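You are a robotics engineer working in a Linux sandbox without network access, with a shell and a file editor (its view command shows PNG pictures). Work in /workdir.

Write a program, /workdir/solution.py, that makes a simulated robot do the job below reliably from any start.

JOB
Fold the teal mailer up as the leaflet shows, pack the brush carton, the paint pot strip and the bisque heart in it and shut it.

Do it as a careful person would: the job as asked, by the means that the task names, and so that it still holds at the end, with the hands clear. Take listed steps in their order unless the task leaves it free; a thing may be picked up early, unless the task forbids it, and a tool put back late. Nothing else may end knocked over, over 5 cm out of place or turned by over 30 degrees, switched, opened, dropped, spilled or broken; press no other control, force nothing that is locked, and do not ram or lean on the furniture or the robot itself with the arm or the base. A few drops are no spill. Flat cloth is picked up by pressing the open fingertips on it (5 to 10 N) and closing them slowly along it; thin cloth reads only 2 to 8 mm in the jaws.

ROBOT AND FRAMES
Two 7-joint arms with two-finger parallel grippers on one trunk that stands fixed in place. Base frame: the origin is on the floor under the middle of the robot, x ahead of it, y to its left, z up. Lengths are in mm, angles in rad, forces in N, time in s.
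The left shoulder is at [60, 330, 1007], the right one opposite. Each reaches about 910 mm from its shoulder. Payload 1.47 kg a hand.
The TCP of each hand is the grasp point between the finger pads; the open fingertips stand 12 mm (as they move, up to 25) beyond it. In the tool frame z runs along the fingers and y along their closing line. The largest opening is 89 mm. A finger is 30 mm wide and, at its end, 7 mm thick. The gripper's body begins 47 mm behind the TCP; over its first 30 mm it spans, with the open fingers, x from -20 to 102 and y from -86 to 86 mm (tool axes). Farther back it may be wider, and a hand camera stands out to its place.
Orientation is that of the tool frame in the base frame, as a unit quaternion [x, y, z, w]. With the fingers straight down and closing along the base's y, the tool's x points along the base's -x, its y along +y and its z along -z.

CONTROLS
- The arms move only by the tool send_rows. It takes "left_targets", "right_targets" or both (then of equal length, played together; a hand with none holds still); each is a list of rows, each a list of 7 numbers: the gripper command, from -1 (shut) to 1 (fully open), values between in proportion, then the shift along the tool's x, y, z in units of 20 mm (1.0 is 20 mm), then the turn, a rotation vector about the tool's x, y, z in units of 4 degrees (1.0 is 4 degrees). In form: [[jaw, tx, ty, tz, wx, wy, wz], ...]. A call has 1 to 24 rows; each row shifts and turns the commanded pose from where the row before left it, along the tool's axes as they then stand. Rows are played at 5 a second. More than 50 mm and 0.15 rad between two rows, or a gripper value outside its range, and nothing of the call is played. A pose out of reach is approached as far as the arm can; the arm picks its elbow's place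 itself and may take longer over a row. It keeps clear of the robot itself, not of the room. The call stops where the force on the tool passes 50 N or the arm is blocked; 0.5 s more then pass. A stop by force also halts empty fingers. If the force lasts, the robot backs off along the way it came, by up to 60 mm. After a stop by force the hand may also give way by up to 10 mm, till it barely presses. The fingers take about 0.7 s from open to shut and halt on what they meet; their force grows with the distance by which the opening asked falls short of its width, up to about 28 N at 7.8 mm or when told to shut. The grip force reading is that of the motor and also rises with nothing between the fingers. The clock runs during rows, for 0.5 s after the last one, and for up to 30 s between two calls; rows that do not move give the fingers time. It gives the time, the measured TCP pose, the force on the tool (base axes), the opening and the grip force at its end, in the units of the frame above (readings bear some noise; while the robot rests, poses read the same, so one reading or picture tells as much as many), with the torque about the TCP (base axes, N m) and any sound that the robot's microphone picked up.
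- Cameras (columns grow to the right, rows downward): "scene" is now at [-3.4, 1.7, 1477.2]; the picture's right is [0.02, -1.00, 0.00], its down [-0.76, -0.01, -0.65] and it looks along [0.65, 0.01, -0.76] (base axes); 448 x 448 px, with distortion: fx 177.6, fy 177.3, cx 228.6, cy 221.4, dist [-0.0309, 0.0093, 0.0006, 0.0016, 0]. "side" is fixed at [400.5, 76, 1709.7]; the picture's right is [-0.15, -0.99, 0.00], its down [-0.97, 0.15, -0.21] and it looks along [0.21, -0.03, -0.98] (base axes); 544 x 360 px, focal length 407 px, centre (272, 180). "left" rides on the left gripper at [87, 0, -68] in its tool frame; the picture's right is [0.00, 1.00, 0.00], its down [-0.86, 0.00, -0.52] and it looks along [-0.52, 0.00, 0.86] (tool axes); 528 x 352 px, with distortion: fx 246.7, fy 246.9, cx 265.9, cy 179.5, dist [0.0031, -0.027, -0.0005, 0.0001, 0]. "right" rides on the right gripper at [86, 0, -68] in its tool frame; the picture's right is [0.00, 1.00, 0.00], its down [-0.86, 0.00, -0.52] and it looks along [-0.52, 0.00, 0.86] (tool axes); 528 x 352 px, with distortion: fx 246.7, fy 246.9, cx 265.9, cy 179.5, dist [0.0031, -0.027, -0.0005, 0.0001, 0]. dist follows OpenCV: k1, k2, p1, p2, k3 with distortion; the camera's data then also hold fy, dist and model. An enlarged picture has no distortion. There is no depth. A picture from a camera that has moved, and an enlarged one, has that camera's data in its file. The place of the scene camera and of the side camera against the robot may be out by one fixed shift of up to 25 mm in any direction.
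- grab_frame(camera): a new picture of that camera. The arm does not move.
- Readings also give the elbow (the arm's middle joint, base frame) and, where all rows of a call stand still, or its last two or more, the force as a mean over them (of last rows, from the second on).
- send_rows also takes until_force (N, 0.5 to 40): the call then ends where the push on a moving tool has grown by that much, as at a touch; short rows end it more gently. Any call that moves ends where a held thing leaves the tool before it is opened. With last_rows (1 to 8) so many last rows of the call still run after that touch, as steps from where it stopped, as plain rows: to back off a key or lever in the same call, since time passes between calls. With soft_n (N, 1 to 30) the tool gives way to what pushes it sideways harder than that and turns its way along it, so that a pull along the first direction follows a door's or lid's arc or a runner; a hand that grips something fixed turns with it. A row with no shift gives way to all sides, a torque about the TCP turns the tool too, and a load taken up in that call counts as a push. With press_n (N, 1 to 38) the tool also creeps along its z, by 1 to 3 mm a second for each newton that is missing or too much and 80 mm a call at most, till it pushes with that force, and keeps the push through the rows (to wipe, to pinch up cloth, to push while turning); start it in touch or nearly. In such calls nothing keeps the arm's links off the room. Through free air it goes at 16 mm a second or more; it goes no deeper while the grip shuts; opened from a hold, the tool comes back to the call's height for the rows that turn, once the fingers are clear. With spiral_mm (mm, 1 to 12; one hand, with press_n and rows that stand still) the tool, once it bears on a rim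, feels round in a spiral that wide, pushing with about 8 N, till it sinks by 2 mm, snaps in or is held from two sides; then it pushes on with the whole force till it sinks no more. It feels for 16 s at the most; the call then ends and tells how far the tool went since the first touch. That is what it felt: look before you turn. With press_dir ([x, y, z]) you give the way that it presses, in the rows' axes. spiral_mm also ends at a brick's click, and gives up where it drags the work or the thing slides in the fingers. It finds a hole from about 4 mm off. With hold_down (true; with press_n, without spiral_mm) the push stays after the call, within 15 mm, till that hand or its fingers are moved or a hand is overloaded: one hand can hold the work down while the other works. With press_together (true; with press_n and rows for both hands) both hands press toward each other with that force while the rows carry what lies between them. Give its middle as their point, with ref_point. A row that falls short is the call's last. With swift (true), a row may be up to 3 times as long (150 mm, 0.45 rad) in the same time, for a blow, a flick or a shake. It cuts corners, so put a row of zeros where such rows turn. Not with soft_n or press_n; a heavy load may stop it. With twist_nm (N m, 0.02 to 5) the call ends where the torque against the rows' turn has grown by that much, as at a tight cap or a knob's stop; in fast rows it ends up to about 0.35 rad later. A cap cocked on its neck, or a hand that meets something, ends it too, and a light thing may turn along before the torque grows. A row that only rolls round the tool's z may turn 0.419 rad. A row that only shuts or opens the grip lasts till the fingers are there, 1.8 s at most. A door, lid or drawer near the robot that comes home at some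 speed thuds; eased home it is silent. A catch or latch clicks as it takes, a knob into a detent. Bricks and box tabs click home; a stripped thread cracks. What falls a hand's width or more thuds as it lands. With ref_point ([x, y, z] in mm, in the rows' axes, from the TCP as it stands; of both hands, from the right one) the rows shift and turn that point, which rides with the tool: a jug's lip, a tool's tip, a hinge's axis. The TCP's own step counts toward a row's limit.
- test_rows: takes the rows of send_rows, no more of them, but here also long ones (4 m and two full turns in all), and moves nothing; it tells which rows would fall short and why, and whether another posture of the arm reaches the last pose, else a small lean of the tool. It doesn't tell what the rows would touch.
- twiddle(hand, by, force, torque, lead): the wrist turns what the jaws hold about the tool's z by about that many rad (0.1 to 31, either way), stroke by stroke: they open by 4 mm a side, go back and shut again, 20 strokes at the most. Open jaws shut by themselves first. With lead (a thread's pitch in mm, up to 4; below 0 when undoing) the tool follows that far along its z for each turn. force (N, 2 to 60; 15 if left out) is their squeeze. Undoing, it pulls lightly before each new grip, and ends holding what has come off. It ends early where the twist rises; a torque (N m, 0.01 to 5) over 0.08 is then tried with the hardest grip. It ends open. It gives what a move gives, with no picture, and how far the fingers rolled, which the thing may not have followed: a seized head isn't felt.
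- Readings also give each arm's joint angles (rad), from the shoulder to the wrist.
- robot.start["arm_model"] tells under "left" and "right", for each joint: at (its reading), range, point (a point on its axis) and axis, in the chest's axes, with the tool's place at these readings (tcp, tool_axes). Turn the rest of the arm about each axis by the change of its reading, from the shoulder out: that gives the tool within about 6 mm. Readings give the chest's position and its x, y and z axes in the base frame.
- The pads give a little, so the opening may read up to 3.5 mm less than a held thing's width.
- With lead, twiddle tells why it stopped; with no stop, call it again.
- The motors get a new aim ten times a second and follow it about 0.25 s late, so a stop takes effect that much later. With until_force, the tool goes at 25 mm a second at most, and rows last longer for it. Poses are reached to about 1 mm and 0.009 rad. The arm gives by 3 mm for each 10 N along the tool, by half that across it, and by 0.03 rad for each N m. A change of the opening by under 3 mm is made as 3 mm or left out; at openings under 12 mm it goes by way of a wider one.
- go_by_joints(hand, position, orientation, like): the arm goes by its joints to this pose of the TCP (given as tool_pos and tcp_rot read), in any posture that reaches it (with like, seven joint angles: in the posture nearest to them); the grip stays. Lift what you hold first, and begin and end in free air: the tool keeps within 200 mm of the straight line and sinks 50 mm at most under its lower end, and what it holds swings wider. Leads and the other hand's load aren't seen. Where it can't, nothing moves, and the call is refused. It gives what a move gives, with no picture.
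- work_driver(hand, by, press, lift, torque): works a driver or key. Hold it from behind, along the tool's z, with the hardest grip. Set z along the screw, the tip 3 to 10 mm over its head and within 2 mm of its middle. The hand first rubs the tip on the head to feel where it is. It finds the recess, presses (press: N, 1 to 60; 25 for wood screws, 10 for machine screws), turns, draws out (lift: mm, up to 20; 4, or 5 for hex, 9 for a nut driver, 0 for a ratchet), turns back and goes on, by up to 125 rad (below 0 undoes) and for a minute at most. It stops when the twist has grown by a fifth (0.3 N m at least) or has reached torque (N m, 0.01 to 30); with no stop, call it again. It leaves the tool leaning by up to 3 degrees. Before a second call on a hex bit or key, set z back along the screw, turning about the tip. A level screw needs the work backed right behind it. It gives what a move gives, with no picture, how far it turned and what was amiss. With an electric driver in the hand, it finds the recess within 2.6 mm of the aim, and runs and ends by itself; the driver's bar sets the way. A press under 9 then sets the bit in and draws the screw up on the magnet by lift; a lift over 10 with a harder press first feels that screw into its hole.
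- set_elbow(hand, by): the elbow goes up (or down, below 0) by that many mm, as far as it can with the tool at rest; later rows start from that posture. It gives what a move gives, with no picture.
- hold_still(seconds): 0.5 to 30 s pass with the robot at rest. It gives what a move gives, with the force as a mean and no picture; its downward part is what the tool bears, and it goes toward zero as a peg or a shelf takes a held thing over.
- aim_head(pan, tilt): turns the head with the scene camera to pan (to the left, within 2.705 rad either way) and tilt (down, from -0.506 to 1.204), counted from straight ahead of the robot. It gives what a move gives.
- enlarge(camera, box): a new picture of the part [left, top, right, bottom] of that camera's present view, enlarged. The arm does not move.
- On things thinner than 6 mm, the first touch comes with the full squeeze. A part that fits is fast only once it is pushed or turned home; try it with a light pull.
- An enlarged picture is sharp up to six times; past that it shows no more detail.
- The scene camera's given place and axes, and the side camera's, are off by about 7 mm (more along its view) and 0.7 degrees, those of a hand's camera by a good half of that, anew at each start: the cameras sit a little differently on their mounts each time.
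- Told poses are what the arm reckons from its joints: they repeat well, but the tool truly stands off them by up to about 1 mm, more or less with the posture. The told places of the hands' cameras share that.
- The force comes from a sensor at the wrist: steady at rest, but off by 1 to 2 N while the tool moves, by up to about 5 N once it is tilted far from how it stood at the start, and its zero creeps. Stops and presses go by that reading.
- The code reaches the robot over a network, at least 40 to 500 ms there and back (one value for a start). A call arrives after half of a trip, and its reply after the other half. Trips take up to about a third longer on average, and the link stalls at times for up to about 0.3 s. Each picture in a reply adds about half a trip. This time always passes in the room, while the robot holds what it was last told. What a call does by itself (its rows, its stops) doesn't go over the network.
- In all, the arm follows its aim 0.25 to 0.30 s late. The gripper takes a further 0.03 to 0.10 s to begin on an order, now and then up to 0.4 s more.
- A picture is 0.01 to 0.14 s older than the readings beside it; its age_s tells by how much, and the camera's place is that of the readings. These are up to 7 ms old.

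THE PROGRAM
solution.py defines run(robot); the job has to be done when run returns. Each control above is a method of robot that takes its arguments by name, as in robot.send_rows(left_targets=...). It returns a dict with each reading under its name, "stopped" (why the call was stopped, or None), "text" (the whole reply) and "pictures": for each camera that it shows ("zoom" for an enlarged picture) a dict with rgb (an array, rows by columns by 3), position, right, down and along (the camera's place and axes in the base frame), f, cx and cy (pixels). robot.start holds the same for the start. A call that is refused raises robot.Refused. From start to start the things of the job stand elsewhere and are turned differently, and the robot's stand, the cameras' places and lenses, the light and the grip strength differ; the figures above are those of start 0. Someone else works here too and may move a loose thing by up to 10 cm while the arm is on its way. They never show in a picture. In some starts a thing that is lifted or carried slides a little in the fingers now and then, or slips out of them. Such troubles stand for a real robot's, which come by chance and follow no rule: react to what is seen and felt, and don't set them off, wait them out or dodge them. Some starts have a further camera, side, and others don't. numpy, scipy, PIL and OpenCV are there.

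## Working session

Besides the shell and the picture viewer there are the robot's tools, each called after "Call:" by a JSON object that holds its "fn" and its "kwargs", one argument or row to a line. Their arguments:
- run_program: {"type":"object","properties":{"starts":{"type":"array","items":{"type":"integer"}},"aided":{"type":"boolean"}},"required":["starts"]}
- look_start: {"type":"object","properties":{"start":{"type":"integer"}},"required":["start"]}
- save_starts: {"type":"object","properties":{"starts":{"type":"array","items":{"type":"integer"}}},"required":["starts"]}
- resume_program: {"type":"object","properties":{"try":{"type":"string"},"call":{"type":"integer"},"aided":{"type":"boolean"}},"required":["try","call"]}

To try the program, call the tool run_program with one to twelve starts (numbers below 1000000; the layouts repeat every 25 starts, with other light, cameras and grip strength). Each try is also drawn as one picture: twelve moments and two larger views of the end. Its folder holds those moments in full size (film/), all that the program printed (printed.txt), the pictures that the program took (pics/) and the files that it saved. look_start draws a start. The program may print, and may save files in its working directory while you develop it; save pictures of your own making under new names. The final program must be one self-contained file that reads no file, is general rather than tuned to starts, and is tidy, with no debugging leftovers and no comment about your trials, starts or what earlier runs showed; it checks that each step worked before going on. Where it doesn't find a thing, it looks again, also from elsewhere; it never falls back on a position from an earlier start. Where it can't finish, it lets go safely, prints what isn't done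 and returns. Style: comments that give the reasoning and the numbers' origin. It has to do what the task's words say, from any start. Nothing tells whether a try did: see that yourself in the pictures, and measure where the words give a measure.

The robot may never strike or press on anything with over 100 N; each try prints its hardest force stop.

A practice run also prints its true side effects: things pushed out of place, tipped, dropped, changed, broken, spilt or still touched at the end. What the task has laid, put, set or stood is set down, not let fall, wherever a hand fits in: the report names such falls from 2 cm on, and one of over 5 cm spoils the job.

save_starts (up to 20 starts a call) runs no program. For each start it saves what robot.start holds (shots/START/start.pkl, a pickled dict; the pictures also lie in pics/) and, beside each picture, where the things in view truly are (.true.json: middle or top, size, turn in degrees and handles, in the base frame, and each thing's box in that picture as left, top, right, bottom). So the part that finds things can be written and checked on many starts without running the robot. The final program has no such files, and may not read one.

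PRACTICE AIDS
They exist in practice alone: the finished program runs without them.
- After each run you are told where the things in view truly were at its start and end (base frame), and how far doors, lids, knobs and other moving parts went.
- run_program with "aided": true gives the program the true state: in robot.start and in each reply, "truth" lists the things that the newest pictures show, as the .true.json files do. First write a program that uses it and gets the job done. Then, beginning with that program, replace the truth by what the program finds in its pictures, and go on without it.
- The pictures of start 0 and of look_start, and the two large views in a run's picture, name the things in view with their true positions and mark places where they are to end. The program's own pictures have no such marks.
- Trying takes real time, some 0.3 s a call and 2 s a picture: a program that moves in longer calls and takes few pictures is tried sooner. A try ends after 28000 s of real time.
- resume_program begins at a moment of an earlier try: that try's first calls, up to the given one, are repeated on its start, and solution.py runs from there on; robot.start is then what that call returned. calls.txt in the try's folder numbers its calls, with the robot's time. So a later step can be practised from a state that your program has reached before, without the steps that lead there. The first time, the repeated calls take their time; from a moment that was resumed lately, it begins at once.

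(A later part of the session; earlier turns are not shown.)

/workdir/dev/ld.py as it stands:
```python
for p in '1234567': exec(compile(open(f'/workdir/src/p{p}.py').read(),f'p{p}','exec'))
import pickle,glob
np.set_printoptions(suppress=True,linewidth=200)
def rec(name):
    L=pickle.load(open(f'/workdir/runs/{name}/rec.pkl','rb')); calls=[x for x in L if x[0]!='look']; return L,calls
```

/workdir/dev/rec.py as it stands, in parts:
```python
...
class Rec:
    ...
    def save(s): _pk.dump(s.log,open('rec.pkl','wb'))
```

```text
truly, parts that move: teal mailer right inner wall turns from 90 (shut) to 0 (open) degrees: -0 at the start, -0 to 109.5 on the way, 87.2 at the end; teal mailer right wall top turns from 90 (shut) to 0 (open) degrees: -0 at the start, -0 to 93.4 on the way, 92.1 at the end; teal mailer right front ear turns from 90 (shut) to 0 (open) degrees: 0 at the start, -4.6 to 166.1 on the way, 89.4 at the end; teal mailer right outer wall turns from 90 (shut) to 0 (open) degrees: 0 at the start, 0 to 90.6 on the way, 89.5 at the end; teal mailer front wall turns from 90 (shut) to 0 (open) degrees: 0 at the start, -1.8 to 136.9 on the way, 89.2 at the end; teal mailer left front ear turns from 90 (shut) to 0 (open) degrees: -0 at the start, -4.6 to 170.5 on the way, 89.4 at the end; teal mailer right back ear turns from 90 (shut) to 0 (open) degrees: 0 at the start, -26.4 to 172 on the way, 89.4 at the end; teal mailer left outer wall turns from 90 (shut) to 0 (open) degrees: 0 at the start, 0 to 90.6 on the way, 89.5 at the end
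  starting over, as stopped in row 12 (right hand): the held thing left the tool; the commanded pose is now the measured one
The mailer is folded, packed and shut.

start 86: the program ran to its end; ended at 952 s after 565 calls; force stops 0; side effects: none; picture: runs/059_start86/film.png
truly, at the start (base frame, mm): teal mailer middle [566.0, 59.0, 751.0], turned -98.0 degrees; brush carton middle [599.0, -206.0, 758.0], turned -70.0 degrees; teal mailer inside top [570.0, 59.0, 753.0], turned -98.0 degrees; paint pot strip middle [751.0, 235.0, 758.0], turned -87.0 degrees; bisque heart middle [507.0, -268.0, 758.0], turned 36.0 degrees; drying fan plug middle [515.0, -422.0, 865.0], turned 0.0 degrees; teal mailer left front ear middle [509.0, 168.0, 751.0], turned to -0.0 degrees (shut 90.0, open 0.0); teal mailer right inner wall middle [542.0, -114.0, 751.0], turned to -0.0 degrees (shut 90.0, open 0.0); teal mailer right wall top middle [546.0, -83.0, 751.0], turned to -0.0 degrees (shut 90.0, open 0.0); teal mailer right front ear middle [481.0, -29.0, 751.0], turned to -0.0 degrees (shut 90.0, open 0.0); teal mailer front wall middle [493.0, 70.0, 751.0], turned to 0.0 degrees (shut 90.0, open 0.0); teal mailer left outer wall middle [582.0, 170.0, 751.0], turned to -0.0 degrees (shut 90.0, open 0.0); teal mailer left wall top middle [587.0, 202.0, 751.0], turned to -0.0 degrees (shut 90.0, open 0.0); teal mailer right outer wall middle [550.0, -52.0, 751.0], turned to -0.0 degrees (shut 90.0, open 0.0); teal mailer left inner wall middle [591.0, 232.0, 751.0], turned to -0.0 degrees (shut 90.0, open 0.0); teal mailer right back ear middle [624.0, -49.0, 751.0], turned to 0.0 degrees (shut 90.0, open 0.0)
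truly, at the end (base frame, mm): teal mailer middle [575.0, 123.0, 751.0], turned -89.0 degrees; brush carton middle [563.0, 123.0, 761.0], turned 90.0 degrees; teal mailer inside top [579.0, 123.0, 753.0], turned -89.0 degrees; paint pot strip middle [597.0, 123.0, 761.0], turned -89.0 degrees; bisque heart middle [580.0, 123.0, 777.0], turned 90.0 degrees; teal mailer left wall top middle [573.0, 203.0, 809.0], turned to 89.2 degrees (shut 90.0, open 0.0); teal mailer right wall top middle [576.0, 42.0, 808.0], turned to 91.8 degrees (shut 90.0, open 0.0); teal mailer left outer wall middle [573.0, 206.0, 780.0], turned to 89.5 degrees (shut 90.0, open 0.0); teal mailer right outer wall middle [577.0, 39.0, 780.0], turned to 89.5 degrees (shut 90.0, open 0.0); teal mailer left front ear middle [547.0, 202.0, 779.0], turned to 89.4 degrees (shut 90.0, open 0.0); teal mailer right front ear middle [550.0, 42.0, 779.0], turned to 89.3 degrees (shut 90.0, open 0.0); teal mailer left inner wall middle [573.0, 199.0, 781.0], turned to 90.1 degrees (shut 90.0, open 0.0); teal mailer left lid wing middle [575.0, 193.0, 786.0], turned to 94.9 degrees (shut 90.0, open 0.0); teal mailer left back ear middle [598.0, 203.0, 778.0], turned to 89.4 degrees (shut 90.0, open 0.0); teal mailer right inner wall middle [576.0, 46.0, 781.0], turned to 87.4 degrees (shut 90.0, open 0.0); teal mailer right lid wing middle [578.0, 50.0, 786.0], turned to 89.1 degrees (shut 90.0, open 0.0)
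truly, parts that move: teal mailer left front ear turns from 90 (shut) to 0 (open) degrees: -0 at the start, -7.3 to 167.3 on the way, 89.4 at the end; teal mailer right inner wall turns from 90 (shut) to 0 (open) degrees: -0 at the start, -0 to 109.7 on the way, 87.4 at the end; teal mailer right wall top turns from 90 (shut) to 0 (open) degrees: -0 at the start, -0 to 91.8 on the way, 91.8 at the end; teal mailer right front ear turns from 90 (shut) to 0 (open) degrees: -0 at the start, -7.3 to 166.4 on the way, 89.3 at the end; teal mailer front wall turns from 90 (shut) to 0 (open) degrees: 0 at the start, -2.1 to 138.3 on the way, 89.2 at the end; teal mailer left outer wall turns from 90 (shut) to 0 (open) degrees: -0 at the start, -0 to 90.6 on the way, 89.5 at the end; teal mailer left wall top turns from 90 (shut) to 0 (open) degrees: -0 at the start, -0 to 99.2 on the way, 89.2 at the end; teal mailer right outer wall turns from 90 (shut) to 0 (open) degrees: -0 at the start, -0.1 to 90.6 on the way, 89.5 at the end
The mailer is folded, packed and shut.
```

```bash
cd /workdir; cat runs/059_start97/log.txt | cut -c1-220; echo; cat runs/059_start81/log.txt | cut -c1-200; grep -h table runs/05[0-8]_start{6,31,56,22,47,72}/log.txt
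```

```text
find the mailer and the things
    [21 t=37] (601,208,-113.9) err(-0.5,-0.7,0.1) mf [0.21, 0.31, 0.12]
    table 749.9 431 470 -232 {'brush': [720.0, -85.0, -25.0], 'paint': [566.0, 406.0, -123.0], 'bisqu': [538.0, -158.0, 170.0]}
make room for the work
    [21] fetch paint pot strip left Grip(turn=0, lean=-24) move_on_table [652.0, -168.0, 750.0, -90.0] z 36
lift the back wall
    [46 t=119] (601,208,-113.9) err(-0.4,-0.6,0.1) mf ([0.23], 2.0)
    [55 t=141] (574,229,-91.2) err(0.3,-0.9,-0.2) mf ([0.49], 2.8)
    [60] STOP stopped in row 7 (left hand): the held thing left the tool; the commanded pose is now the measured one
    [65 t=165] (544,229,-66.5) err(0.3,-0.2,-0.5) mf ([0.53], 2.8)
    [70] STOP stopped in row 3 (left hand): the held thing left the tool; the commanded pose is now the measured one
    [75 t=189] (517,212,-37.3) err(-0.1,-0.8,-0.3) mf ([0.5], 2.5)
    [84 t=209] (504,193,-13.4) err(-0.9,-0.2,-0.4) mf ([0.41], 2.7)
    [91 t=219] (505,194,-13.6) err(-0.7,0.8,-0.6) mf ([0.51], 1.9)
    [101 t=235] (487,175,-1.8) err(-0.3,1.1,0.2) mf ([0.4], 2.4)
    [126 t=290] (445,181,-5.7) err(1.0,0.9,0.3) F=-9/-31 B=56/56 L=12/12 mf ([1.09], 3.9)
fold the back wall up
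    [137 t=320] (445,180,0.7) err(-0.9,2.8,-0.3) F=-16/-15 B=63 L=12/11 mf ([0.38], 3.1)
    [147 t=338] (446,178,1.1) err(0.0,1.2,0.1) F=-15 B=61 L=13 mf ([0.16], 2.6)
    [165 t=381] (644,121,85.6) err(-117.5,-518.5,160.6) F=-17 B=134 L=25 lw=10 lt=9 li=9 mf ([10.63], 13.0)
lift the front wall
  starting over, as the left hand fell 123 mm short
    [179 t=413] (908,247,91.6) err(-40.2,-768.6,166.6) F=121 B=152 L=24 lw=23 lt=9 li=15 mf ([11.96], 12.3)
fold the front wall up
fold the left front ear in
  starting over, as the right hand fell 354 mm short
    [191 t=438] (975,184,60.4) err(350.9,-759.4,135.4) F=121 B=152 L=24 lw=23 lt=8 li=14 mf ([inf], 9.9)
  starting over, as the right hand fell 337 mm short
    [200 t=460] (978,186,62.8) err(325.7,-771.4,137.8) F=121 B=152 L=24 lw=23 lt=9 li=15 mf ([1.32], 2.8)
  starting over, as the right hand fell 361 mm short
    [209 t=474] (980,191,64.2) err(311.9,-778.0,139.2) F=121 B=152 L=24 lw=24 lt=9 li=15 mf ([1.12], 2.4)
  starting over, as the right hand fell 366 mm short
Not done: fold the left front ear in; fold the left back ear in; fold the right front ear in; fold the right back ear in; roll the right wall over; roll the left wall over; pack the brush carton; pack the paint pot strip

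find the mailer and the things
    [21 t=32] (575,114,-35.3) err(-1.3,0.3,-0.3) mf [0.22, 0.31, 0.04]
    table 749.2 430 420 -280 {'brush': [756.0, -226.0, 112.0], 'paint': [532.0, 318.0, 97.0], 'bisqu': [649.0, -131.0, -107.0]}
make room for the work
  starting over, as there is no way to set the brush carton aside
    [27 t=51] (576,114,-35.4) err(-0.2,0.5,-0.4) mf ([0.27], 1.6)
  starting over, as there is no way to set the brush carton aside
    [33 t=56] (576,113,-35.4) err(-0.2,0.4,-0.4) mf ([0.28], 2.0)
  starting over, as there is no way to set the brush carton aside
    [39 t=62] (576,114,-35.4) err(-0.2,0.5,-0.4) mf ([0.27], 1.9)
  starting over, as there is no way to set the brush carton aside
    [45 t=68] (576,113,-35.4) err(-0.1,0.5,-0.4) mf ([0.29], 2.0)
  starting over, as there is no way to set the brush carton aside
    [51 t=74] (576,113,-35.4) err(-0.1,0.4,-0.4) mf ([0.3], 2.0)
  starting over, as there is no way to set the brush carton aside
Not done: make room for the work; lift the back wall; fold the back wall up; lift the front wall; fold the front wall up; fold the left front ear in; fold the left back ear in; fold the right front ea
    table 749.8 432 417 -280 {'brush': [758.0, -226.0, 112.0], 'paint': [534.0, 316.0, 97.0], 'bisqu': [652.0, -131.0, -107.0]}
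    [21] fetch paint pot strip left Grip(turn=90, lean=-12) move_on_table [796.0, 312.0, 750.0, -90.0] z 33
    [366] fetch brush carton right Grip(turn=0, lean=24) move_on_table [556.0, -24.0, 750.0, 170.0] z 36
    table 750.9 430 417 -280 {'brush': [756.0, -225.0, 112.0], 'paint': [531.0, 315.0, 97.0], 'bisqu': [650.0, -131.0, -107.0]}
    [21] fetch paint pot strip left Grip(turn=90, lean=-12) move_on_table [796.0, 312.0, 751.0, -90.0] z 33
    table 749.8 431 468 -228 {'brush': [720.0, -85.0, -24.0], 'paint': [568.0, 404.0, -124.0], 'bisqu': [538.0, -159.0, 169.0]}
    [21] fetch paint pot strip left Grip(turn=0, lean=0) move_on_table [772.0, 384.0, 750.0, 90.0] z 30
    table 750.0 431 468 -228 {'brush': [721.0, -85.0, -24.0], 'paint': [568.0, 404.0, -124.0], 'bisqu': [538.0, -159.0, 169.0]}
    [21] fetch paint pot strip left Grip(turn=0, lean=-24) move_on_table [796.0, 384.0, 750.0, 0.0] z 36
    [417] fetch paint pot strip left Grip(turn=0, lean=-24) move_on_table [556.0, 384.0, 750.0, 0.0] z 36
    table 750.2 431 470 -232 {'brush': [721.0, -83.0, 156.0], 'paint': [566.0, 405.0, -124.0], 'bisqu': [539.0, -158.0, 170.0]}
    [21] fetch paint pot strip left Grip(turn=0, lean=-24) move_on_table [796.0, 384.0, 750.0, 0.0] z 36grep: runs/05[0-8]_start6/log.txt: No such file or directory
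grep: runs/05[0-8]_start47/log.txt: No such file or directory
```

View /workdir/runs/059_start97/film.png

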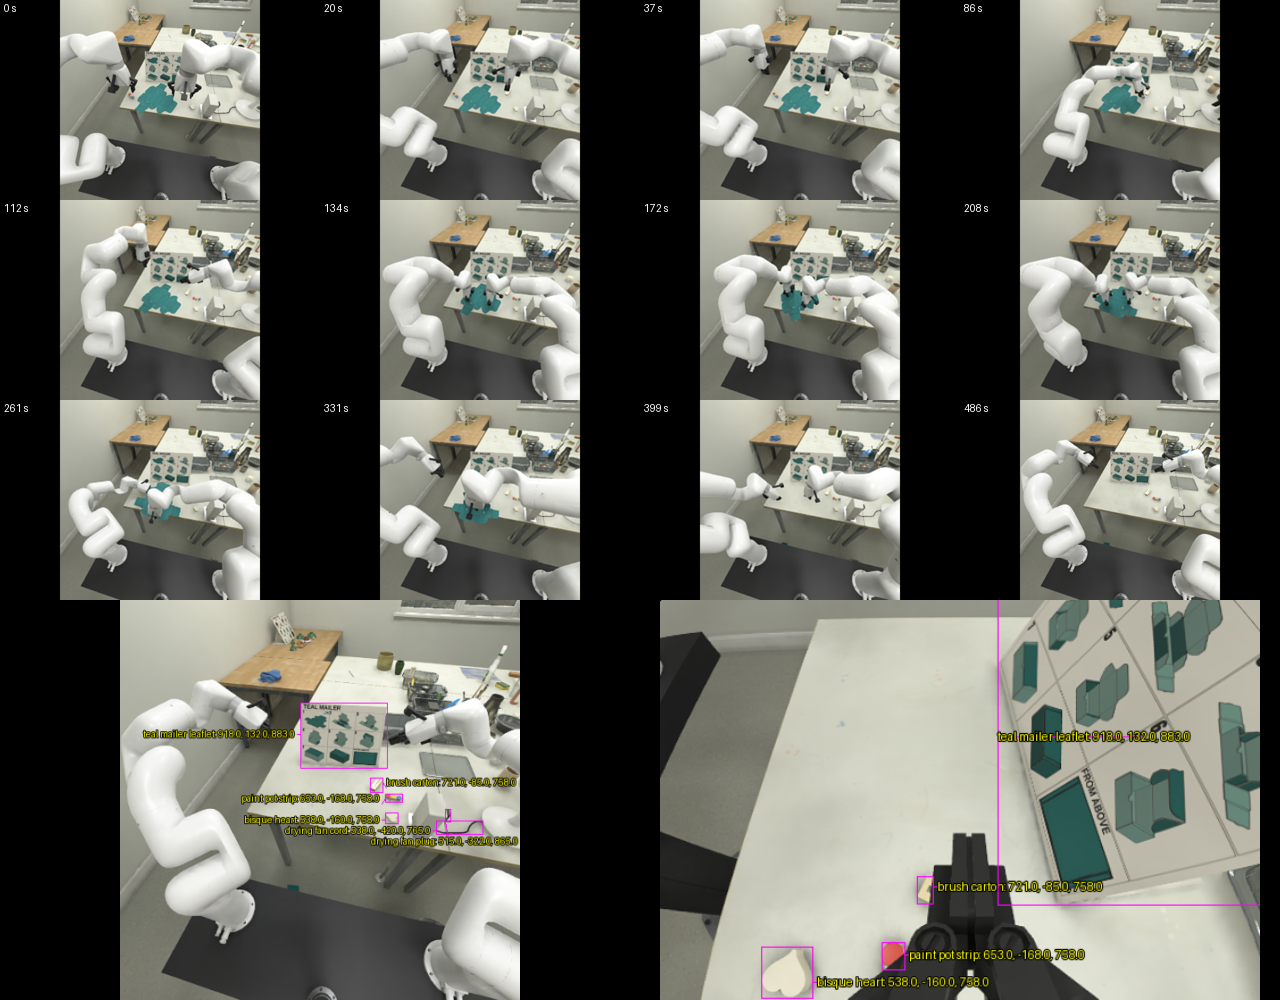

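```bash
cd /workdir; cat dev/calls.py; python3 dev/calls.py 059_start97 101 166 right 2>&1 | cut -c1-200; python3 dev/calls.py 059_start97 101 166 left 2>&1 | cut -c1-200
```

```text
import sys
exec(open('/workdir/dev/ld.py').read())
def show(name,a,b,side='left',fr=None):
    L,C=rec(name)
    last=None
    # frame: latest look box after index
    idx=0; frames={}
    n=0; box=None
    for k,aa,r in L:
        if k=='look': box=aa['box']; continue
        frames[n]=box; n+=1
    for i in range(a,b):
        k,aa,r=C[i]
        if k in('grab_frame','enlarge'): continue
        f=fr or frame_of(frames[i])
        s=1 if side=='left' else -1
        w=r[f'{side}_grip_width']; ax=Rotation.from_quat(r[f'{side}_tcp_rot']).as_matrix()
        p=Pose(*(np.array(r[f'{side}_tool_pos'])+ax[:,2]*tip_length(w)),*attitude(ax,180+f.yaw if s>0 else 180+f.yaw),w)
        p=mirrored(f.pose_to_local(p),s)
        F=np.array(r[f'{side}_force'])@rotation(Z,f.yaw); F[1]*=s
        o='right' if side=='left' else 'left'
        Fo=np.array(r[f'{o}_force'])@rotation(Z,f.yaw); Fo[1]*=s
        who=''.join(x[0] for x in('left','right') if f'{x}_targets' in aa); nr=len(aa.get('left_targets') or aa.get('right_targets') or [])
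        h=re.search('heard[^\n]*',r['text'])
        print(i,k[:4],who,nr,{x:v for x,v in aa.items() if 'targets' not in x and x not in('position','orientation','like')} or '',np.round(p,1).tolist(),'F',np.round(F,1).tolist(),'Fo',np.round(Fo).tolist(),'g',r[f'{side}_gripper_force'],(r['stopped'] or '')[:40],h[0] if h else '')
if __name__=='__main__':
    a=sys.argv; show(a[1],int(a[2]),int(a[3]),a[4] if len(a)>4 else 'left', Frame(*map(float,a[5].split(','))) if len(a)>5 else None)
102 send lr 24  [-48.7, 51.8, 60.1, 260.8, -0.0, -0.2, 0.0] F [-0.1, -0.2, 0.6] Fo [-0.0, 1.0, -0.0] g 23.2  
103 send lr 10  [-112.2, 24.5, 39.1, 181.7, -0.1, -0.1, 0.0] F [-0.2, -0.1, 0.4] Fo [-1.0, 0.0, -0.0] g 22.1  
104 go_b  0 {'hand': 'left'} [-112.1, 24.4, 39.2, 181.8, -0.1, -0.1, 0.0] F [-0.3, -0.3, 0.3] Fo [-0.0, 0.0, -1.0] g 22.4  
105 go_b  0 {'hand': 'left'} [-112.1, 24.4, 39.2, 181.8, -0.1, -0.1, 0.0] F [-0.2, -0.3, 0.3] Fo [-0.0, 1.0, 0.0] g 22.4  
106 send l 1  [-112.1, 24.3, 39.1, 181.8, -0.1, -0.1, 0.0] F [-0.3, -0.4, 0.4] Fo [-0.0, 1.0, -0.0] g 22.2  
107 go_b  0 {'hand': 'right'} [-111.9, 24.4, 39.9, 181.8, 0.0, -0.1, 0.0] F [0.1, -0.5, 0.5] Fo [-0.0, 1.0, -0.0] g 22.7  
108 send r 1  [-111.7, 24.4, 39.8, 181.8, -0.1, -0.1, 0.0] F [-0.1, -0.2, 0.6] Fo [-0.0, 1.0, -0.0] g 23.1  
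109 send r 1  [-112.1, 24.8, 5.8, 181.8, -0.1, -0.2, 0.0] F [-0.2, -0.4, 0.3] Fo [-0.0, 1.0, -0.0] g 22.1  
110 send r 7  [-111.5, 24.3, -7.5, 181.8, -0.1, -0.1, 0.0] F [0.4, -1.3, 1.5] Fo [-0.0, 1.0, -0.0] g 22.6  
111 send l 4  [-111.6, 24.2, -7.5, 181.8, -0.1, -0.1, 0.0] F [-0.2, 0.1, 1.8] Fo [0.0, 1.0, 0.0] g 22.0  
112 send l 3  [-111.6, 24.3, -7.9, 181.8, -0.1, -0.1, 0.0] F [-0.2, -0.4, 0.8] Fo [-0.0, 1.0, -1.0] g 22.3  
113 send r 6  [-112.2, 24.8, 8.0, 181.8, -0.1, -0.1, 0.0] F [-0.3, -0.2, 0.3] Fo [-0.0, 1.0, -1.0] g 23.0  
114 send l 9  [-112.0, 24.7, 8.0, 181.8, -0.1, -0.1, 0.0] F [-0.1, -0.6, 0.6] Fo [-1.0, 1.0, -0.0] g 22.7  
115 send r 10  [-22.2, 12.8, 55.5, 181.7, -58.7, 16.2, 0.0] F [0.2, -1.5, -0.1] Fo [-0.0, 1.0, -1.0] g 22.4  
116 send r 1  [-22.2, 12.7, 33.7, 181.7, -58.6, 16.2, 0.0] F [0.3, -1.9, -0.5] Fo [-0.0, 1.0, -1.0] g 23.1  
117 send r 8 {'until_force': 15} [-21.0, 12.6, 23.3, 182.1, -59.1, 16.0, 0.0] F [-1.7, -0.1, 3.6] Fo [-0.0, 1.0, -1.0] g 22.5 stopped in row 8 (right hand): the force 
118 send r 5 {'press_n': 28, 'press_dir': [0.837255202218706, -0.26011143572328604, 0.4809841653980768], 'hold_down': True} [-19.7, 12.5, 17.9, 182.5, -59.2, 15.9, 0.0] F [-5.0, 7.8, 25.9] Fo [-0.0, 0
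119 send l 22  [-19.7, 10.2, 15.5, 182.0, -60.2, 16.7, 0.0] F [-5.2, 5.0, 24.8] Fo [8.0, 2.0, 8.0] g 21.7  
120 hold  0 {'seconds': 0.7} [-19.8, 10.1, 15.4, 181.9, -60.3, 16.8, 0.0] F [-5.1, 5.8, 26.8] Fo [8.0, 1.0, 8.0] g 21.4  
121 send l 16  [-19.5, 9.7, 15.5, 182.3, -59.7, 16.5, 0.0] F [-5.0, 5.7, 27.8] Fo [-0.0, 1.0, 0.0] g 21.9  
122 send l 24  [-19.3, 9.4, 15.4, 182.3, -59.6, 16.6, 0.0] F [-3.7, 3.9, 26.4] Fo [-0.0, 1.0, -0.0] g 21.3  
123 send l 1  [-19.3, 9.3, 15.4, 182.3, -59.6, 16.6, 0.0] F [-4.1, 4.2, 27.2] Fo [-0.0, 1.0, -0.0] g 22.2  
127 send l 6  [-14.8, 6.5, 15.4, 180.4, -59.1, 18.5, 0.0] F [-3.4, 3.4, 27.5] Fo [-0.0, 1.0, 0.0] g 21.8  
128 send l 13  [-19.8, 4.6, 15.3, 180.2, -59.6, 18.8, 0.0] F [-9.7, 5.1, 28.6] Fo [17.0, -4.0, 10.0] g 21.8  
129 send l 7  [-22.9, 3.7, 14.9, 180.0, -59.5, 19.2, 0.0] F [-11.5, 5.1, 28.1] Fo [28.0, -1.0, 32.0] g 22.2  
130 hold  0 {'seconds': 5} [-24.2, 3.1, 15.0, 179.8, -59.2, 19.4, 0.0] F [-13.0, 5.3, 28.8] Fo [26.0, -1.0, 32.0] g 22.1  
131 send l 9  [-22.6, 2.0, 15.3, 179.9, -58.8, 19.4, 0.0] F [-10.0, 1.4, 26.4] Fo [-0.0, 0.0, -0.0] g 21.7  
132 send l 6  [-22.2, 1.8, 15.4, 180.0, -58.8, 19.5, 0.0] F [-9.6, 1.2, 27.7] Fo [-0.0, 0.0, -0.0] g 22.4  
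133 send r 3  [-18.0, 9.8, 29.6, 180.0, -58.1, 18.1, 0.0] F [0.3, -2.0, -0.2] Fo [-0.0, 1.0, -0.0] g 22.8  
134 send lr 19  [-136.3, 58.5, 121.5, 183.7, -9.9, -0.6, 0.0] F [0.3, -1.1, 0.6] Fo [-0.0, 0.0, -1.0] g 22.5  
138 send l 6  [-90.0, 69.4, 121.3, 179.8, -9.8, -0.1, 0.0] F [-0.4, -0.8, 0.7] Fo [-1.0, 1.0, -1.0] g 23.1  
139 send l 3  [-89.9, 69.4, 121.2, 180.0, -9.8, -0.1, 0.0] F [-0.3, -0.7, 0.5] Fo [-0.0, 1.0, -0.0] g 22.7  
140 send r 6  [-105.0, 69.4, 209.9, 180.0, -9.8, 0.0, 0.0] F [0.1, -0.4, 0.1] Fo [-0.0, 1.0, -0.0] g 22.8  
141 send r 2  [-105.6, 69.7, 249.9, 180.0, -9.8, 0.0, 0.0] F [-0.1, -0.9, -0.1] Fo [-0.0, 0.0, -0.0] g 22.9  
142 go_b  0 {'hand': 'right'} [0.2, 202.7, 250.1, 264.3, 5.7, 54.7, 0.0] F [-0.7, 0.1, -0.2] Fo [-0.0, 1.0, -1.0] g 23.4  
143 go_b  0 {'hand': 'left'} [-0.2, 202.1, 249.8, 264.4, 5.7, 54.6, 0.0] F [-0.7, -0.2, -0.3] Fo [-0.0, 1.0, -1.0] g 22.5  
144 send lr 1  [-0.2, 202.2, 250.0, 264.3, 5.7, 54.7, 0.0] F [-0.7, 0.1, -0.8] Fo [-0.0, 1.0, -0.0] g 22.4  
148 send r 23  [-17.5, 11.1, 55.2, 179.8, -57.9, 18.0, 0.0] F [-0.1, -2.0, 0.0] Fo [-1.0, 1.0, -1.0] g 22.8  
149 send r 1  [-17.1, 11.6, 33.8, 179.8, -57.9, 18.0, 0.0] F [-0.2, -1.8, -0.3] Fo [-0.0, 1.0, -1.0] g 22.6  
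150 send r 8 {'until_force': 15} [-17.2, 11.7, 9.3, 179.6, -57.9, 18.1, 0.0] F [-0.3, -2.1, -0.6] Fo [-0.0, 1.0, -1.0] g 22.9  
151 send r 5 {'press_n': 28, 'press_dir': [0.8331177806573096, -0.25855379399709594, 0.4889424292923927], 'hold_down': True} [-24.0, 7.4, -9.0, 179.4, -58.6, 19.1, 0.0] F [-13.5, 0.1, 14.7] Fo [-0.0, 
152 send l 20  [-25.8, 7.0, -32.2, 179.0, -57.8, 19.1, 0.0] F [-13.3, -2.3, 2.8] Fo [-1.0, 0.0, -0.0] g 22.5  
153 send l 13  [-25.9, 7.1, -33.3, 179.0, -57.6, 19.0, 0.0] F [-12.8, -1.9, 1.9] Fo [-0.0, 1.0, -0.0] g 22.4  
154 send l 7  [-26.0, 7.2, -33.5, 178.9, -57.6, 19.1, 0.0] F [-12.7, -2.0, 1.5] Fo [-0.0, 0.0, -0.0] g 22.6  
155 hold  0 {'seconds': 5} [-25.8, 7.4, -34.0, 178.9, -57.5, 19.1, 0.0] F [-12.5, -2.2, 0.7] Fo [-1.0, 0.0, -0.0] g 22.5  
156 send l 9  [-25.8, 7.5, -34.2, 178.9, -57.5, 19.1, 0.0] F [-12.9, -2.0, 0.6] Fo [-1.0, 0.0, -0.0] g 22.9  
157 send l 6  [-25.8, 7.5, -34.3, 178.9, -57.5, 19.1, 0.0] F [-12.0, -2.0, 0.3] Fo [-1.0, 1.0, -0.0] g 22.9  
158 send r 3  [-20.6, 9.4, 0.7, 179.1, -57.2, 18.8, 0.0] F [-6.4, -1.6, 2.0] Fo [-1.0, 0.0, -0.0] g 22.6  
159 send lr 18  [-86.2, 73.1, 120.5, 180.1, -10.6, -0.1, 0.0] F [-0.2, -0.5, 0.1] Fo [-1.0, 0.0, -0.0] g 22.8  heard: thud
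102 send lr 24  [138.8, 146.3, 82.5, 321.6, 1.0, 31.8, 0.0] F [-0.3, -0.9, -0.3] Fo [-0.0, 0.0, 1.0] g 21.0  
103 send lr 10  [154.1, 161.6, 70.4, 268.0, 1.8, 44.9, 0.0] F [-0.6, -0.4, -0.3] Fo [-0.0, 0.0, 0.0] g 20.7  
104 go_b  0 {'hand': 'left'} [153.0, 162.2, 70.0, 268.4, 1.2, 44.6, 0.0] F [-0.4, -0.4, -0.6] Fo [-0.0, 0.0, 0.0] g 21.0  
105 go_b  0 {'hand': 'left'} [153.4, 161.5, 69.8, 268.3, 1.3, 45.2, 0.0] F [-0.3, -0.9, 0.0] Fo [-0.0, 0.0, 0.0] g 20.9  
106 send l 1  [153.6, 162.6, 69.6, 268.4, 1.2, 45.1, 0.0] F [-0.1, -0.7, -0.5] Fo [-0.0, 0.0, 0.0] g 21.0  
107 go_b  0 {'hand': 'right'} [153.6, 162.4, 69.6, 268.4, 1.2, 45.1, 0.0] F [-0.3, -0.7, -0.5] Fo [0.0, 0.0, 0.0] g 20.7  
108 send r 1  [153.6, 162.4, 69.6, 268.4, 1.2, 45.1, 0.0] F [-0.3, -0.9, -0.5] Fo [-0.0, 0.0, 1.0] g 20.7  
109 send r 1  [153.6, 162.4, 69.6, 268.4, 1.2, 45.1, 0.0] F [-0.4, -0.8, -0.4] Fo [-0.0, 0.0, 0.0] g 21.1  
110 send r 7  [153.6, 162.4, 69.6, 268.4, 1.2, 45.1, 0.0] F [-0.4, -0.6, -0.4] Fo [0.0, 1.0, 2.0] g 20.6  
111 send l 4  [152.9, 142.3, 24.9, 268.3, 2.1, 71.8, 0.0] F [0.0, -1.0, 0.4] Fo [-0.0, -0.0, 2.0] g 20.8  
112 send l 3  [149.8, 53.1, 24.3, 268.5, 2.0, 71.8, 0.0] F [-0.3, -0.8, -0.7] Fo [-0.0, 0.0, 1.0] g 21.0  
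113 send r 6  [149.8, 52.1, 24.2, 268.4, 2.1, 72.0, 0.0] F [-0.4, -0.9, -0.8] Fo [-0.0, 0.0, 0.0] g 21.0  
114 send l 9  [141.1, 52.8, 48.2, 246.4, 8.4, 82.9, 0.0] F [-0.6, -0.7, -0.4] Fo [-0.0, 1.0, 1.0] g 22.0  
115 send r 10  [140.9, 52.8, 48.3, 246.2, 8.7, 82.9, 0.0] F [-0.5, -1.1, -0.8] Fo [0.0, 2.0, -0.0] g 20.5  
116 send r 1  [140.8, 52.8, 48.2, 246.2, 8.7, 82.9, 0.0] F [-0.5, -0.8, -0.6] Fo [0.0, 2.0, -0.0] g 21.0  
117 send r 8 {'until_force': 15} [140.9, 52.7, 48.2, 246.2, 8.7, 82.9, 0.0] F [-0.1, -0.7, -1.2] Fo [-2.0, 0.0, 4.0] g 20.8 stopped in row 8 (right hand): the force 
118 send r 5 {'press_n': 28, 'press_dir': [0.837255202218706, -0.26011143572328604, 0.4809841653980768], 'hold_down': True} [140.5, 52.7, 47.9, 246.1, 8.7, 82.7, 0.0] F [-0.5, -0.3, -2.5] Fo [-5.0, -8
119 send l 22  [-28.5, 59.5, 82.2, 198.4, 14.9, 49.8, 0.0] F [8.2, -1.7, 7.8] Fo [-5.0, -5.0, 25.0] g 20.3  
120 hold  0 {'seconds': 0.7} [-28.8, 59.6, 82.1, 198.4, 15.0, 49.8, 0.0] F [7.5, -0.9, 8.0] Fo [-5.0, -6.0, 27.0] g 20.6  
121 send l 16  [130.9, 53.0, 64.3, 238.2, 12.6, 82.9, 0.0] F [-0.4, -0.9, 0.0] Fo [-5.0, -6.0, 28.0] g 21.0  
122 send l 24  [135.6, 163.3, 70.2, 352.6, 11.2, 37.2, 0.0] F [-0.5, -0.8, -0.4] Fo [-4.0, -4.0, 26.0] g 21.1  
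123 send l 1  [135.2, 163.3, 70.9, 358.4, 11.1, 34.8, 0.0] F [-0.5, -0.7, -0.4] Fo [-4.0, -4.0, 27.0] g 21.3  
127 send l 6  [70.7, 37.2, 40.5, 356.0, 24.1, 31.5, 0.0] F [-0.2, -0.7, 0.3] Fo [-3.0, -3.0, 28.0] g 20.9  
128 send l 13  [-4.5, 33.5, 51.6, 356.4, 4.2, 19.3, 0.0] F [17.2, 3.9, 9.7] Fo [-10.0, -5.0, 29.0] g 22.6  
129 send l 7  [-7.6, 34.0, 48.0, 356.5, -2.1, 19.8, 0.0] F [27.6, 0.6, 32.5] Fo [-12.0, -5.0, 28.0] g 22.4  
130 hold  0 {'seconds': 5} [-9.1, 34.6, 46.7, 356.5, -2.0, 19.7, 0.0] F [26.3, 1.1, 31.6] Fo [-13.0, -5.0, 29.0] g 22.1  
131 send l 9  [33.2, 29.5, 40.1, 356.0, 24.5, 23.1, 0.0] F [-0.3, -0.2, -0.2] Fo [-10.0, -1.0, 26.0] g 19.8  
132 send l 6  [82.1, 195.6, 89.2, 356.1, 16.9, 29.0, 0.0] F [-0.4, -0.4, -0.4] Fo [-10.0, -1.0, 28.0] g 21.0  
133 send r 3  [83.1, 196.0, 89.1, 356.1, 17.0, 28.9, 0.0] F [-0.3, -0.5, -0.4] Fo [0.0, 2.0, -0.0] g 20.8  
134 send lr 19  [34.5, 220.2, 98.4, 265.8, 2.3, 34.9, 0.0] F [-0.5, -0.4, -0.6] Fo [0.0, 1.0, 1.0] g 21.3  
138 send l 6  [61.7, 271.5, 172.4, 269.8, -0.1, 35.0, 0.0] F [-0.7, -0.7, -0.6] Fo [-0.0, 1.0, 1.0] g 20.8  
139 send l 3  [61.4, 271.4, 250.7, 269.8, -0.1, 34.9, 0.0] F [-0.3, -0.6, -0.2] Fo [-0.0, 1.0, 0.0] g 20.9  
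140 send r 6  [61.3, 271.7, 250.5, 269.8, -0.1, 35.0, 0.0] F [-0.4, -0.6, -0.2] Fo [0.0, 0.0, 0.0] g 20.9  
141 send r 2  [61.3, 271.8, 250.5, 269.8, -0.1, 35.0, 0.0] F [-0.4, -0.4, -0.2] Fo [-0.0, 1.0, -0.0] g 21.0  
142 go_b  0 {'hand': 'right'} [61.3, 271.6, 250.5, 269.8, -0.1, 35.0, 0.0] F [-0.4, -0.7, -0.6] Fo [-1.0, -0.0, -0.0] g 21.0  
143 go_b  0 {'hand': 'left'} [-39.8, 195.8, 249.4, 275.9, -5.5, 54.8, 0.0] F [-0.3, -0.5, -0.9] Fo [-1.0, 0.0, -0.0] g 21.0  
144 send lr 1  [-39.6, 195.7, 249.8, 275.9, -5.5, 54.8, 0.0] F [-0.4, -0.7, -0.4] Fo [-1.0, -0.0, -1.0] g 21.2  
148 send r 23  [-17.4, 199.9, 249.7, 269.5, 0.6, 55.1, 0.0] F [-0.6, -1.0, -0.7] Fo [-0.0, 2.0, 0.0] g 20.7  
149 send r 1  [-17.4, 200.0, 249.7, 269.5, 0.6, 55.1, 0.0] F [-0.3, -0.7, -0.7] Fo [-0.0, 2.0, -0.0] g 21.3  
150 send r 8 {'until_force': 15} [-17.4, 200.0, 249.7, 269.5, 0.6, 55.1, 0.0] F [-0.4, -0.7, -0.7] Fo [-0.0, 2.0, -1.0] g 21.0  
151 send r 5 {'press_n': 28, 'press_dir': [0.8331177806573096, -0.25855379399709594, 0.4889424292923927], 'hold_down': True} [-17.8, 199.8, 250.0, 269.3, 0.7, 55.1, 0.0] F [-0.3, -1.0, -0.8] Fo [-14.0
152 send l 20  [110.4, 39.3, 42.3, 0.1, 22.0, 33.2, 0.0] F [-0.5, -0.2, -0.5] Fo [-13.0, 2.0, 3.0] g 21.2  
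153 send l 13  [23.4, 23.4, 43.4, 0.1, 4.7, 20.1, 0.0] F [-0.4, -0.7, -0.5] Fo [-13.0, 2.0, 2.0] g 20.3  
154 send l 7  [6.8, 23.9, 25.8, 0.2, -0.1, 19.9, 0.0] F [-0.4, -0.5, -0.5] Fo [-13.0, 2.0, 2.0] g 21.1  
155 hold  0 {'seconds': 5} [6.5, 23.9, 25.9, 0.2, -0.1, 19.9, 0.0] F [-0.5, -0.4, -0.3] Fo [-12.0, 2.0, 1.0] g 21.0  
156 send l 9  [74.2, 29.2, 42.0, 0.4, 22.6, 25.0, 0.0] F [-0.6, -0.5, -0.2] Fo [-13.0, 2.0, 1.0] g 21.0  
157 send l 6  [110.0, 199.0, 90.2, 0.2, 14.8, 30.2, 0.0] F [-0.5, -0.7, -0.3] Fo [-12.0, 2.0, 0.0] g 21.2  
158 send r 3  [110.1, 199.1, 90.6, 0.2, 14.8, 30.0, 0.0] F [-0.5, -0.4, -0.3] Fo [-6.0, 2.0, 2.0] g 20.8  
159 send lr 18  [60.2, 219.1, 99.9, 270.6, -0.4, 35.0, 0.0] F [-0.6, -0.5, -0.5] Fo [-0.0, 1.0, 0.0] g 20.7  heard: thud
```

```bash
cd /workdir; ls runs/059_start97/pics | sed -n 1,200p | grep -v json | tr '\n' ' '; ls runs/059_start97/film; for d in runs/05[0-9]_start*; do f=$d/log.txt; [ -f $f ] && awk -v d=$d '/^lift the back wall/{on=1;next} /^lift the front wall/{if(on){print d, p2, p1, p0; exit}} on&&/\[.* t=/{match($0,/\([-0-9]+,[-0-9]+,[-0-9.]+\)/); s=substr($0,RSTART,RLENGTH); p2=p1;p1=p0;p0=s}' $f; done
```

```text
000_left.png 000_right.png 000_scene.png 000_side.png 002_scene.png 006_left.png 007_right.png 011_left.png 012_right.png 016_left.png 017_right.png 019_zoom.png 020_zoom.png 025_left.png 033_left.png 047_left.png 059_zoom.png 060_left.png 061_right.png 070_zoom.png 071_left.png 073_right.png 083_zoom.png 084_left.png 085_right.png 095_zoom.png 096_left.png 097_right.png 106_zoom.png 107_left.png 108_right.png 114_zoom.png 115_left.png 116_right.png 125_zoom.png 126_left.png 127_right.png 153_zoom.png 154_left.png 155_right.png 166_zoom.png 167_left.png 168_right.png 177_zoom.png 178_left.png 179_right.png 194_zoom.png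 195_left.png 196_right.png 197_zoom.png 198_left.png 199_right.png 209_zoom.png 210_left.png 211_right.png 212_zoom.png 213_left.png 214_right.png 222_zoom.png 223_left.png 224_right.png 225_zoom.png 226_left.png 227_right.png 235_zoom.png 236_left.png 237_right.png 244_zoom.png 245_left.png 246_right.png 00_0s.png
01_20s.png
02_37s.png
03_86s.png
04_112s.png
05_134s.png
06_172s.png
07_208s.png
08_261s.png
09_331s.png
10_399s.png
11_486s.png
runs/051_start0 (544,129,-1.6) (535,132,-1.4) (531,131,-1.6)
runs/051_start10 (486,74,2.8) (473,67,-1.0) (470,67,-1.2)
runs/051_start18 (494,76,-0.3) (485,86,-0.5) (482,88,-0.9)
runs/051_start2 (541,129,0.0) (529,131,0.7) (526,131,0.3)
runs/051_start22 (491,184,-2.0) (482,187,-0.9) (480,186,-1.1)
runs/051_start24 (546,123,-1.8) (534,124,-1.4) (531,123,-1.5)
runs/051_start3 (487,166,2.4) (475,165,2.2) (471,164,1.8)
runs/051_start7 (545,130,0.5) (530,130,0.8) (528,130,0.6)
runs/052_start2 (543,127,1.1) (531,130,1.1) (528,130,0.6)
runs/052_start21 (492,82,-1.4) (481,82,-0.9) (479,82,-1.6)
runs/052_start22 (492,183,-1.8) (480,186,-1.2) (477,184,-1.0)
runs/052_start3 (487,165,2.9) (474,165,3.0) (470,164,2.5)
runs/052_start5 (485,76,1.7) (472,72,-1.6) (471,73,-1.0)
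runs/052_start8 (493,80,-1.0) (485,83,0.1) (482,83,-0.3)
runs/056_start26 (490,84,-0.5) (480,86,0.3) (477,86,-0.0)
runs/056_start29 (494,117,-1.4) (483,117,-0.7) (480,118,-1.1)
runs/056_start31 (489,127,-1.8) (479,128,-0.4) (475,127,-0.3)
runs/056_start34 (493,83,-1.7) (482,84,-1.3) (479,84,-1.3)
runs/056_start36 (493,82,-0.6) (482,83,0.0) (479,83,-0.7)
runs/056_start38 (495,72,-0.1) (480,71,-0.2) (477,72,-0.4)
runs/056_start39 (491,89,-0.6) (479,90,0.1) (476,89,-0.1)
runs/056_start40 (492,134,1.7) (477,134,1.5) (474,133,1.5)
runs/056_start41 (488,176,-0.5) (475,176,-0.9) (472,175,-1.1)
runs/056_start42 (496,122,-2.8) (484,124,-2.4) (482,125,-2.6)
runs/056_start44 (540,78,1.8) (531,79,2.4) (528,79,2.0)
runs/056_start45 (540,127,-1.7) (531,128,-1.3) (527,127,-1.5)
runs/058_start50 (540,127,-2.0) (530,128,-0.8) (526,128,-0.7)
runs/058_start53 (487,170,2.9) (475,171,2.3) (471,170,2.1)
runs/058_start54 (490,123,-1.8) (480,123,-0.7) (478,125,-1.1)
runs/058_start56 (490,122,-1.7) (479,120,-2.1) (477,120,-2.3)
runs/058_start57 (536,133,-0.3) (526,129,-0.7) (523,129,-0.7)
runs/058_start60 (489,76,3.1) (476,75,2.9) (472,75,2.7)
runs/058_start64 (493,82,1.8) (481,83,2.2) (479,83,1.8)
runs/058_start65 (489,132,0.2) (476,132,0.1) (474,131,0.7)
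runs/058_start67 (497,118,-3.1) (485,118,-2.5) (482,118,-2.9)
runs/058_start68 (491,79,-0.6) (478,78,-0.5) (476,81,-0.8)
runs/058_start69 (541,75,2.0) (529,75,2.3) (525,74,1.9)
runs/058_start72 (491,180,-2.4) (480,183,-1.0) (478,181,-1.5)
runs/059_start75 (539,135,-1.9) (528,136,-1.2) (524,137,-1.2)
runs/059_start78 (487,170,3.1) (474,167,2.3) (471,166,2.3)
runs/059_start79 (494,116,-1.0) (482,116,-0.9) (480,117,-1.3)
runs/059_start86 (492,82,0.5) (484,84,1.3) (481,84,1.2)
runs/059_start89 (490,88,0.7) (478,90,0.1) (475,89,-0.0)
runs/059_start90 (490,136,0.2) (478,140,0.7) (475,139,0.4)
runs/059_start91 (493,176,1.2) (483,178,1.7) (481,177,1.6)
runs/059_start92 (495,116,-2.6) (482,115,-1.9) (480,116,-1.8)
runs/059_start93 (490,80,-0.5) (477,78,-0.1) (475,79,-0.2)
runs/059_start94 (536,75,3.3) (524,66,3.0) (521,67,2.4)
runs/059_start97 (445,180,0.7) (446,178,1.1) (644,121,85.6)
```

```bash
cd /workdir/runs/059_start97; python3 -c "
from PIL import Image
ims=[Image.open(p).convert('RGB') for p in ['pics/125_zoom.png','pics/153_zoom.png','pics/154_left.png','pics/155_right.png','film/08_261s.png','pics/166_zoom.png']]
W=Image.new('RGB',(1590,900))
for i,im in enumerate(ims):
    im.thumbnail((530,450)); W.paste(im,((i%3)*530,(i//3)*450))
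W.save('/tmp/v.png')"; cd /workdir; python3 dev/calls.py 058_start72 85 125 right | cut -c1-170; grep -n "t=" runs/058_start72/log.txt | head -12
```

```text
85 send l 6 {'until_force': 2} [106.3, 113.0, 7.8, 90.2, -0.1, -0.2, 0.0] F [0.3, 0.5, 0.5] Fo [0.0, 0.0, 0.0] g 22.6 stopped in row 6 (left hand): the force  
86 send l 1  [106.2, 113.1, 7.8, 90.2, -0.1, -0.2, 0.0] F [0.3, 0.4, 0.3] Fo [0.0, 0.0, 0.0] g 23.0  
87 send r 6 {'until_force': 2} [106.2, 112.7, -0.4, 90.2, -0.1, -0.2, 0.0] F [0.3, 0.7, 0.8] Fo [0.0, 0.0, 0.0] g 22.5 stopped in row 6 (right hand): the force 
88 send r 1  [106.3, 112.7, -0.4, 90.2, -0.1, -0.2, 0.0] F [0.4, 0.6, 0.6] Fo [0.0, 0.0, 0.0] g 22.9  
89 send lr 24  [140.0, 91.4, 2.3, 64.5, -0.5, -0.0, 0.0] F [-0.3, 2.2, 3.9] Fo [2.0, -0.0, 4.0] g 22.3  
90 send lr 7  [144.7, 83.9, 2.4, 58.0, 0.1, -0.1, 0.0] F [0.1, 2.6, 4.1] Fo [2.0, -0.0, 5.0] g 22.0  
91 send lr 4  [144.7, 83.8, 110.4, 58.0, 0.2, -0.2, 0.0] F [0.4, 0.6, 0.5] Fo [-0.0, -0.0, 0.0] g 22.4  
95 send lr 2  [94.7, 119.5, 60.5, 94.5, 0.2, -0.1, 0.0] F [-0.2, -0.0, 0.4] Fo [0.0, -0.0, 0.0] g 22.5  
96 go_b  0 {'hand': 'left'} [94.9, 119.2, 60.2, 94.5, 0.3, -0.1, 0.0] F [0.0, 0.6, 0.0] Fo [-0.0, 0.0, 0.0] g 23.0  
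97 send l 1  [95.0, 119.2, 60.2, 94.5, 0.3, -0.1, 0.0] F [0.0, 0.7, 0.1] Fo [0.0, -0.0, 0.0] g 22.7  
98 send r 1  [95.0, 119.2, 60.2, 94.5, 0.3, -0.1, 0.0] F [0.0, 0.9, 0.2] Fo [-0.0, -0.0, 0.0] g 22.6  
102 send lr 2  [106.1, 114.6, 7.5, 89.9, 0.3, -0.2, 0.0] F [-0.1, 0.8, 0.3] Fo [0.0, -0.0, 0.0] g 23.0  
103 send l 6 {'until_force': 2} [106.1, 114.5, 7.9, 89.9, 0.3, -0.2, 0.0] F [-0.1, 0.5, 0.2] Fo [-0.0, -0.0, 0.0] g 22.2 stopped in row 6 (left hand): the force  
104 send l 1  [106.2, 114.5, 7.9, 89.9, 0.3, -0.2, 0.0] F [-0.0, 0.7, 0.1] Fo [-0.0, 0.0, 0.0] g 23.0  
105 send r 6 {'until_force': 2} [106.1, 114.6, -0.2, 89.9, 0.3, -0.2, 0.0] F [-0.2, 1.1, 0.7] Fo [-0.0, 0.0, 0.0] g 22.7 stopped in row 6 (right hand): the force 
106 send r 1  [106.2, 114.5, -0.2, 89.9, 0.3, -0.2, 0.0] F [-0.1, 1.0, 0.8] Fo [-0.0, 0.0, 0.0] g 22.6  
107 send lr 5  [120.2, 113.2, -0.2, 85.3, 0.2, -0.1, 0.0] F [-0.1, 0.8, 0.2] Fo [0.0, 0.0, -0.0] g 22.7  
108 send lr 4  [119.7, 113.3, 109.8, 85.3, 0.2, -0.0, 0.0] F [-0.3, 0.6, 0.6] Fo [-0.0, 0.0, 0.0] g 22.5  
112 send lr 24  [-43.7, 48.0, 59.6, 261.1, 0.1, -0.1, 0.0] F [0.5, 0.9, 0.7] Fo [0.0, 0.0, -0.0] g 22.8  
113 send lr 10  [-108.6, 18.2, 38.8, 182.1, -0.1, 0.1, 0.0] F [0.0, 0.9, 0.4] Fo [0.0, 0.0, 0.0] g 22.9  
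114 go_b  0 {'hand': 'left'} [-108.3, 18.0, 39.2, 182.2, -0.1, 0.1, 0.0] F [-0.2, 0.7, 0.2] Fo [0.0, -0.0, -0.0] g 22.7  
115 send l 1  [-108.3, 17.9, 39.1, 182.3, -0.1, 0.1, 0.0] F [-0.3, 1.0, 0.3] Fo [0.0, -0.0, 0.0] g 22.8  
116 go_b  0 {'hand': 'right'} [-108.2, 18.6, 39.8, 182.6, 0.0, -0.0, 0.0] F [-0.1, 0.6, 0.3] Fo [-0.0, 0.0, 0.0] g 23.0  
117 send r 1  [-108.4, 18.6, 39.9, 182.6, 0.0, -0.0, 0.0] F [-0.3, 0.9, 0.1] Fo [0.0, 0.0, -0.0] g 23.0  
118 send r 1  [-107.7, 18.3, 6.0, 182.7, 0.0, -0.0, 0.0] F [0.3, 1.0, 0.2] Fo [-0.0, 0.0, 0.0] g 22.8  
119 send r 7  [-107.7, 18.4, -7.9, 182.6, 0.0, -0.0, 0.0] F [0.0, 1.0, 1.4] Fo [0.0, 0.0, 0.0] g 21.9  
120 send l 4  [-107.9, 18.3, -7.5, 182.6, 0.0, -0.0, 0.0] F [-0.6, 1.6, 1.3] Fo [-0.0, 1.0, 0.0] g 21.8  
121 send l 3  [-107.8, 18.3, -7.6, 182.6, 0.0, -0.0, 0.0] F [-0.4, 0.8, 1.4] Fo [0.0, -0.0, 0.0] g 22.1  
122 send r 6  [-107.8, 18.4, 8.1, 182.6, 0.0, -0.0, 0.0] F [-0.1, 1.1, -0.1] Fo [0.0, 0.0, -0.0] g 22.4  
123 send l 9  [-107.8, 18.5, 8.0, 182.6, 0.0, -0.0, 0.0] F [0.1, 1.1, -0.1] Fo [-0.0, 0.0, 0.0] g 22.8  
124 send r 10  [-18.2, 7.0, 55.2, 182.5, -58.7, 15.8, 0.0] F [-0.4, 1.0, 0.0] Fo [-0.0, 0.0, 0.0] g 22.6  
2:    [21 t=33] (600,208,-113.8) err(-0.6,-1.2,0.2) mf [0.2, 0.2, 0.11]
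7:    [46 t=105] (600,208,-113.7) err(-0.3,-0.8,0.3) mf ([0.19], 1.9)
9:    [56 t=125] (574,229,-90.0) err(-0.1,-1.1,0.0) mf ([0.4], 2.1)
11:    [66 t=145] (541,227,-63.0) err(-0.3,-0.7,0.0) mf ([0.38], 1.9)
13:    [76 t=166] (515,208,-31.8) err(-0.7,-0.7,0.2) mf ([0.32], 2.1)
14:    [83 t=173] (516,209,-31.9) err(-0.6,0.2,0.1) mf ([0.32], 2.7)
15:    [94 t=191] (489,181,-4.6) err(-0.2,0.3,0.4) mf ([0.3], 1.9)
16:    [101 t=197] (489,181,-4.6) err(-0.1,0.2,0.4) mf ([0.38], 2.0)
17:    [111 t=208] (491,180,-2.4) err(-0.3,0.2,0.6) mf ([0.27], 1.8)
18:    [135 t=255] (480,183,-1.0) err(-0.1,1.7,0.0) B=67/67 ri=-7 mf ([1.67], 3.3)
20:    [146 t=282] (478,181,-1.5) err(-0.4,1.2,-0.5) B=82 lbe=-9/-12 mf ([0.34], 3.7)
22:    [164 t=313] (480,181,-0.4) err(-0.4,0.9,-0.4) F=49/48 B=80/84 lbe=-11/-12 rbe=-9 mf ([0.53], 2.0)
```

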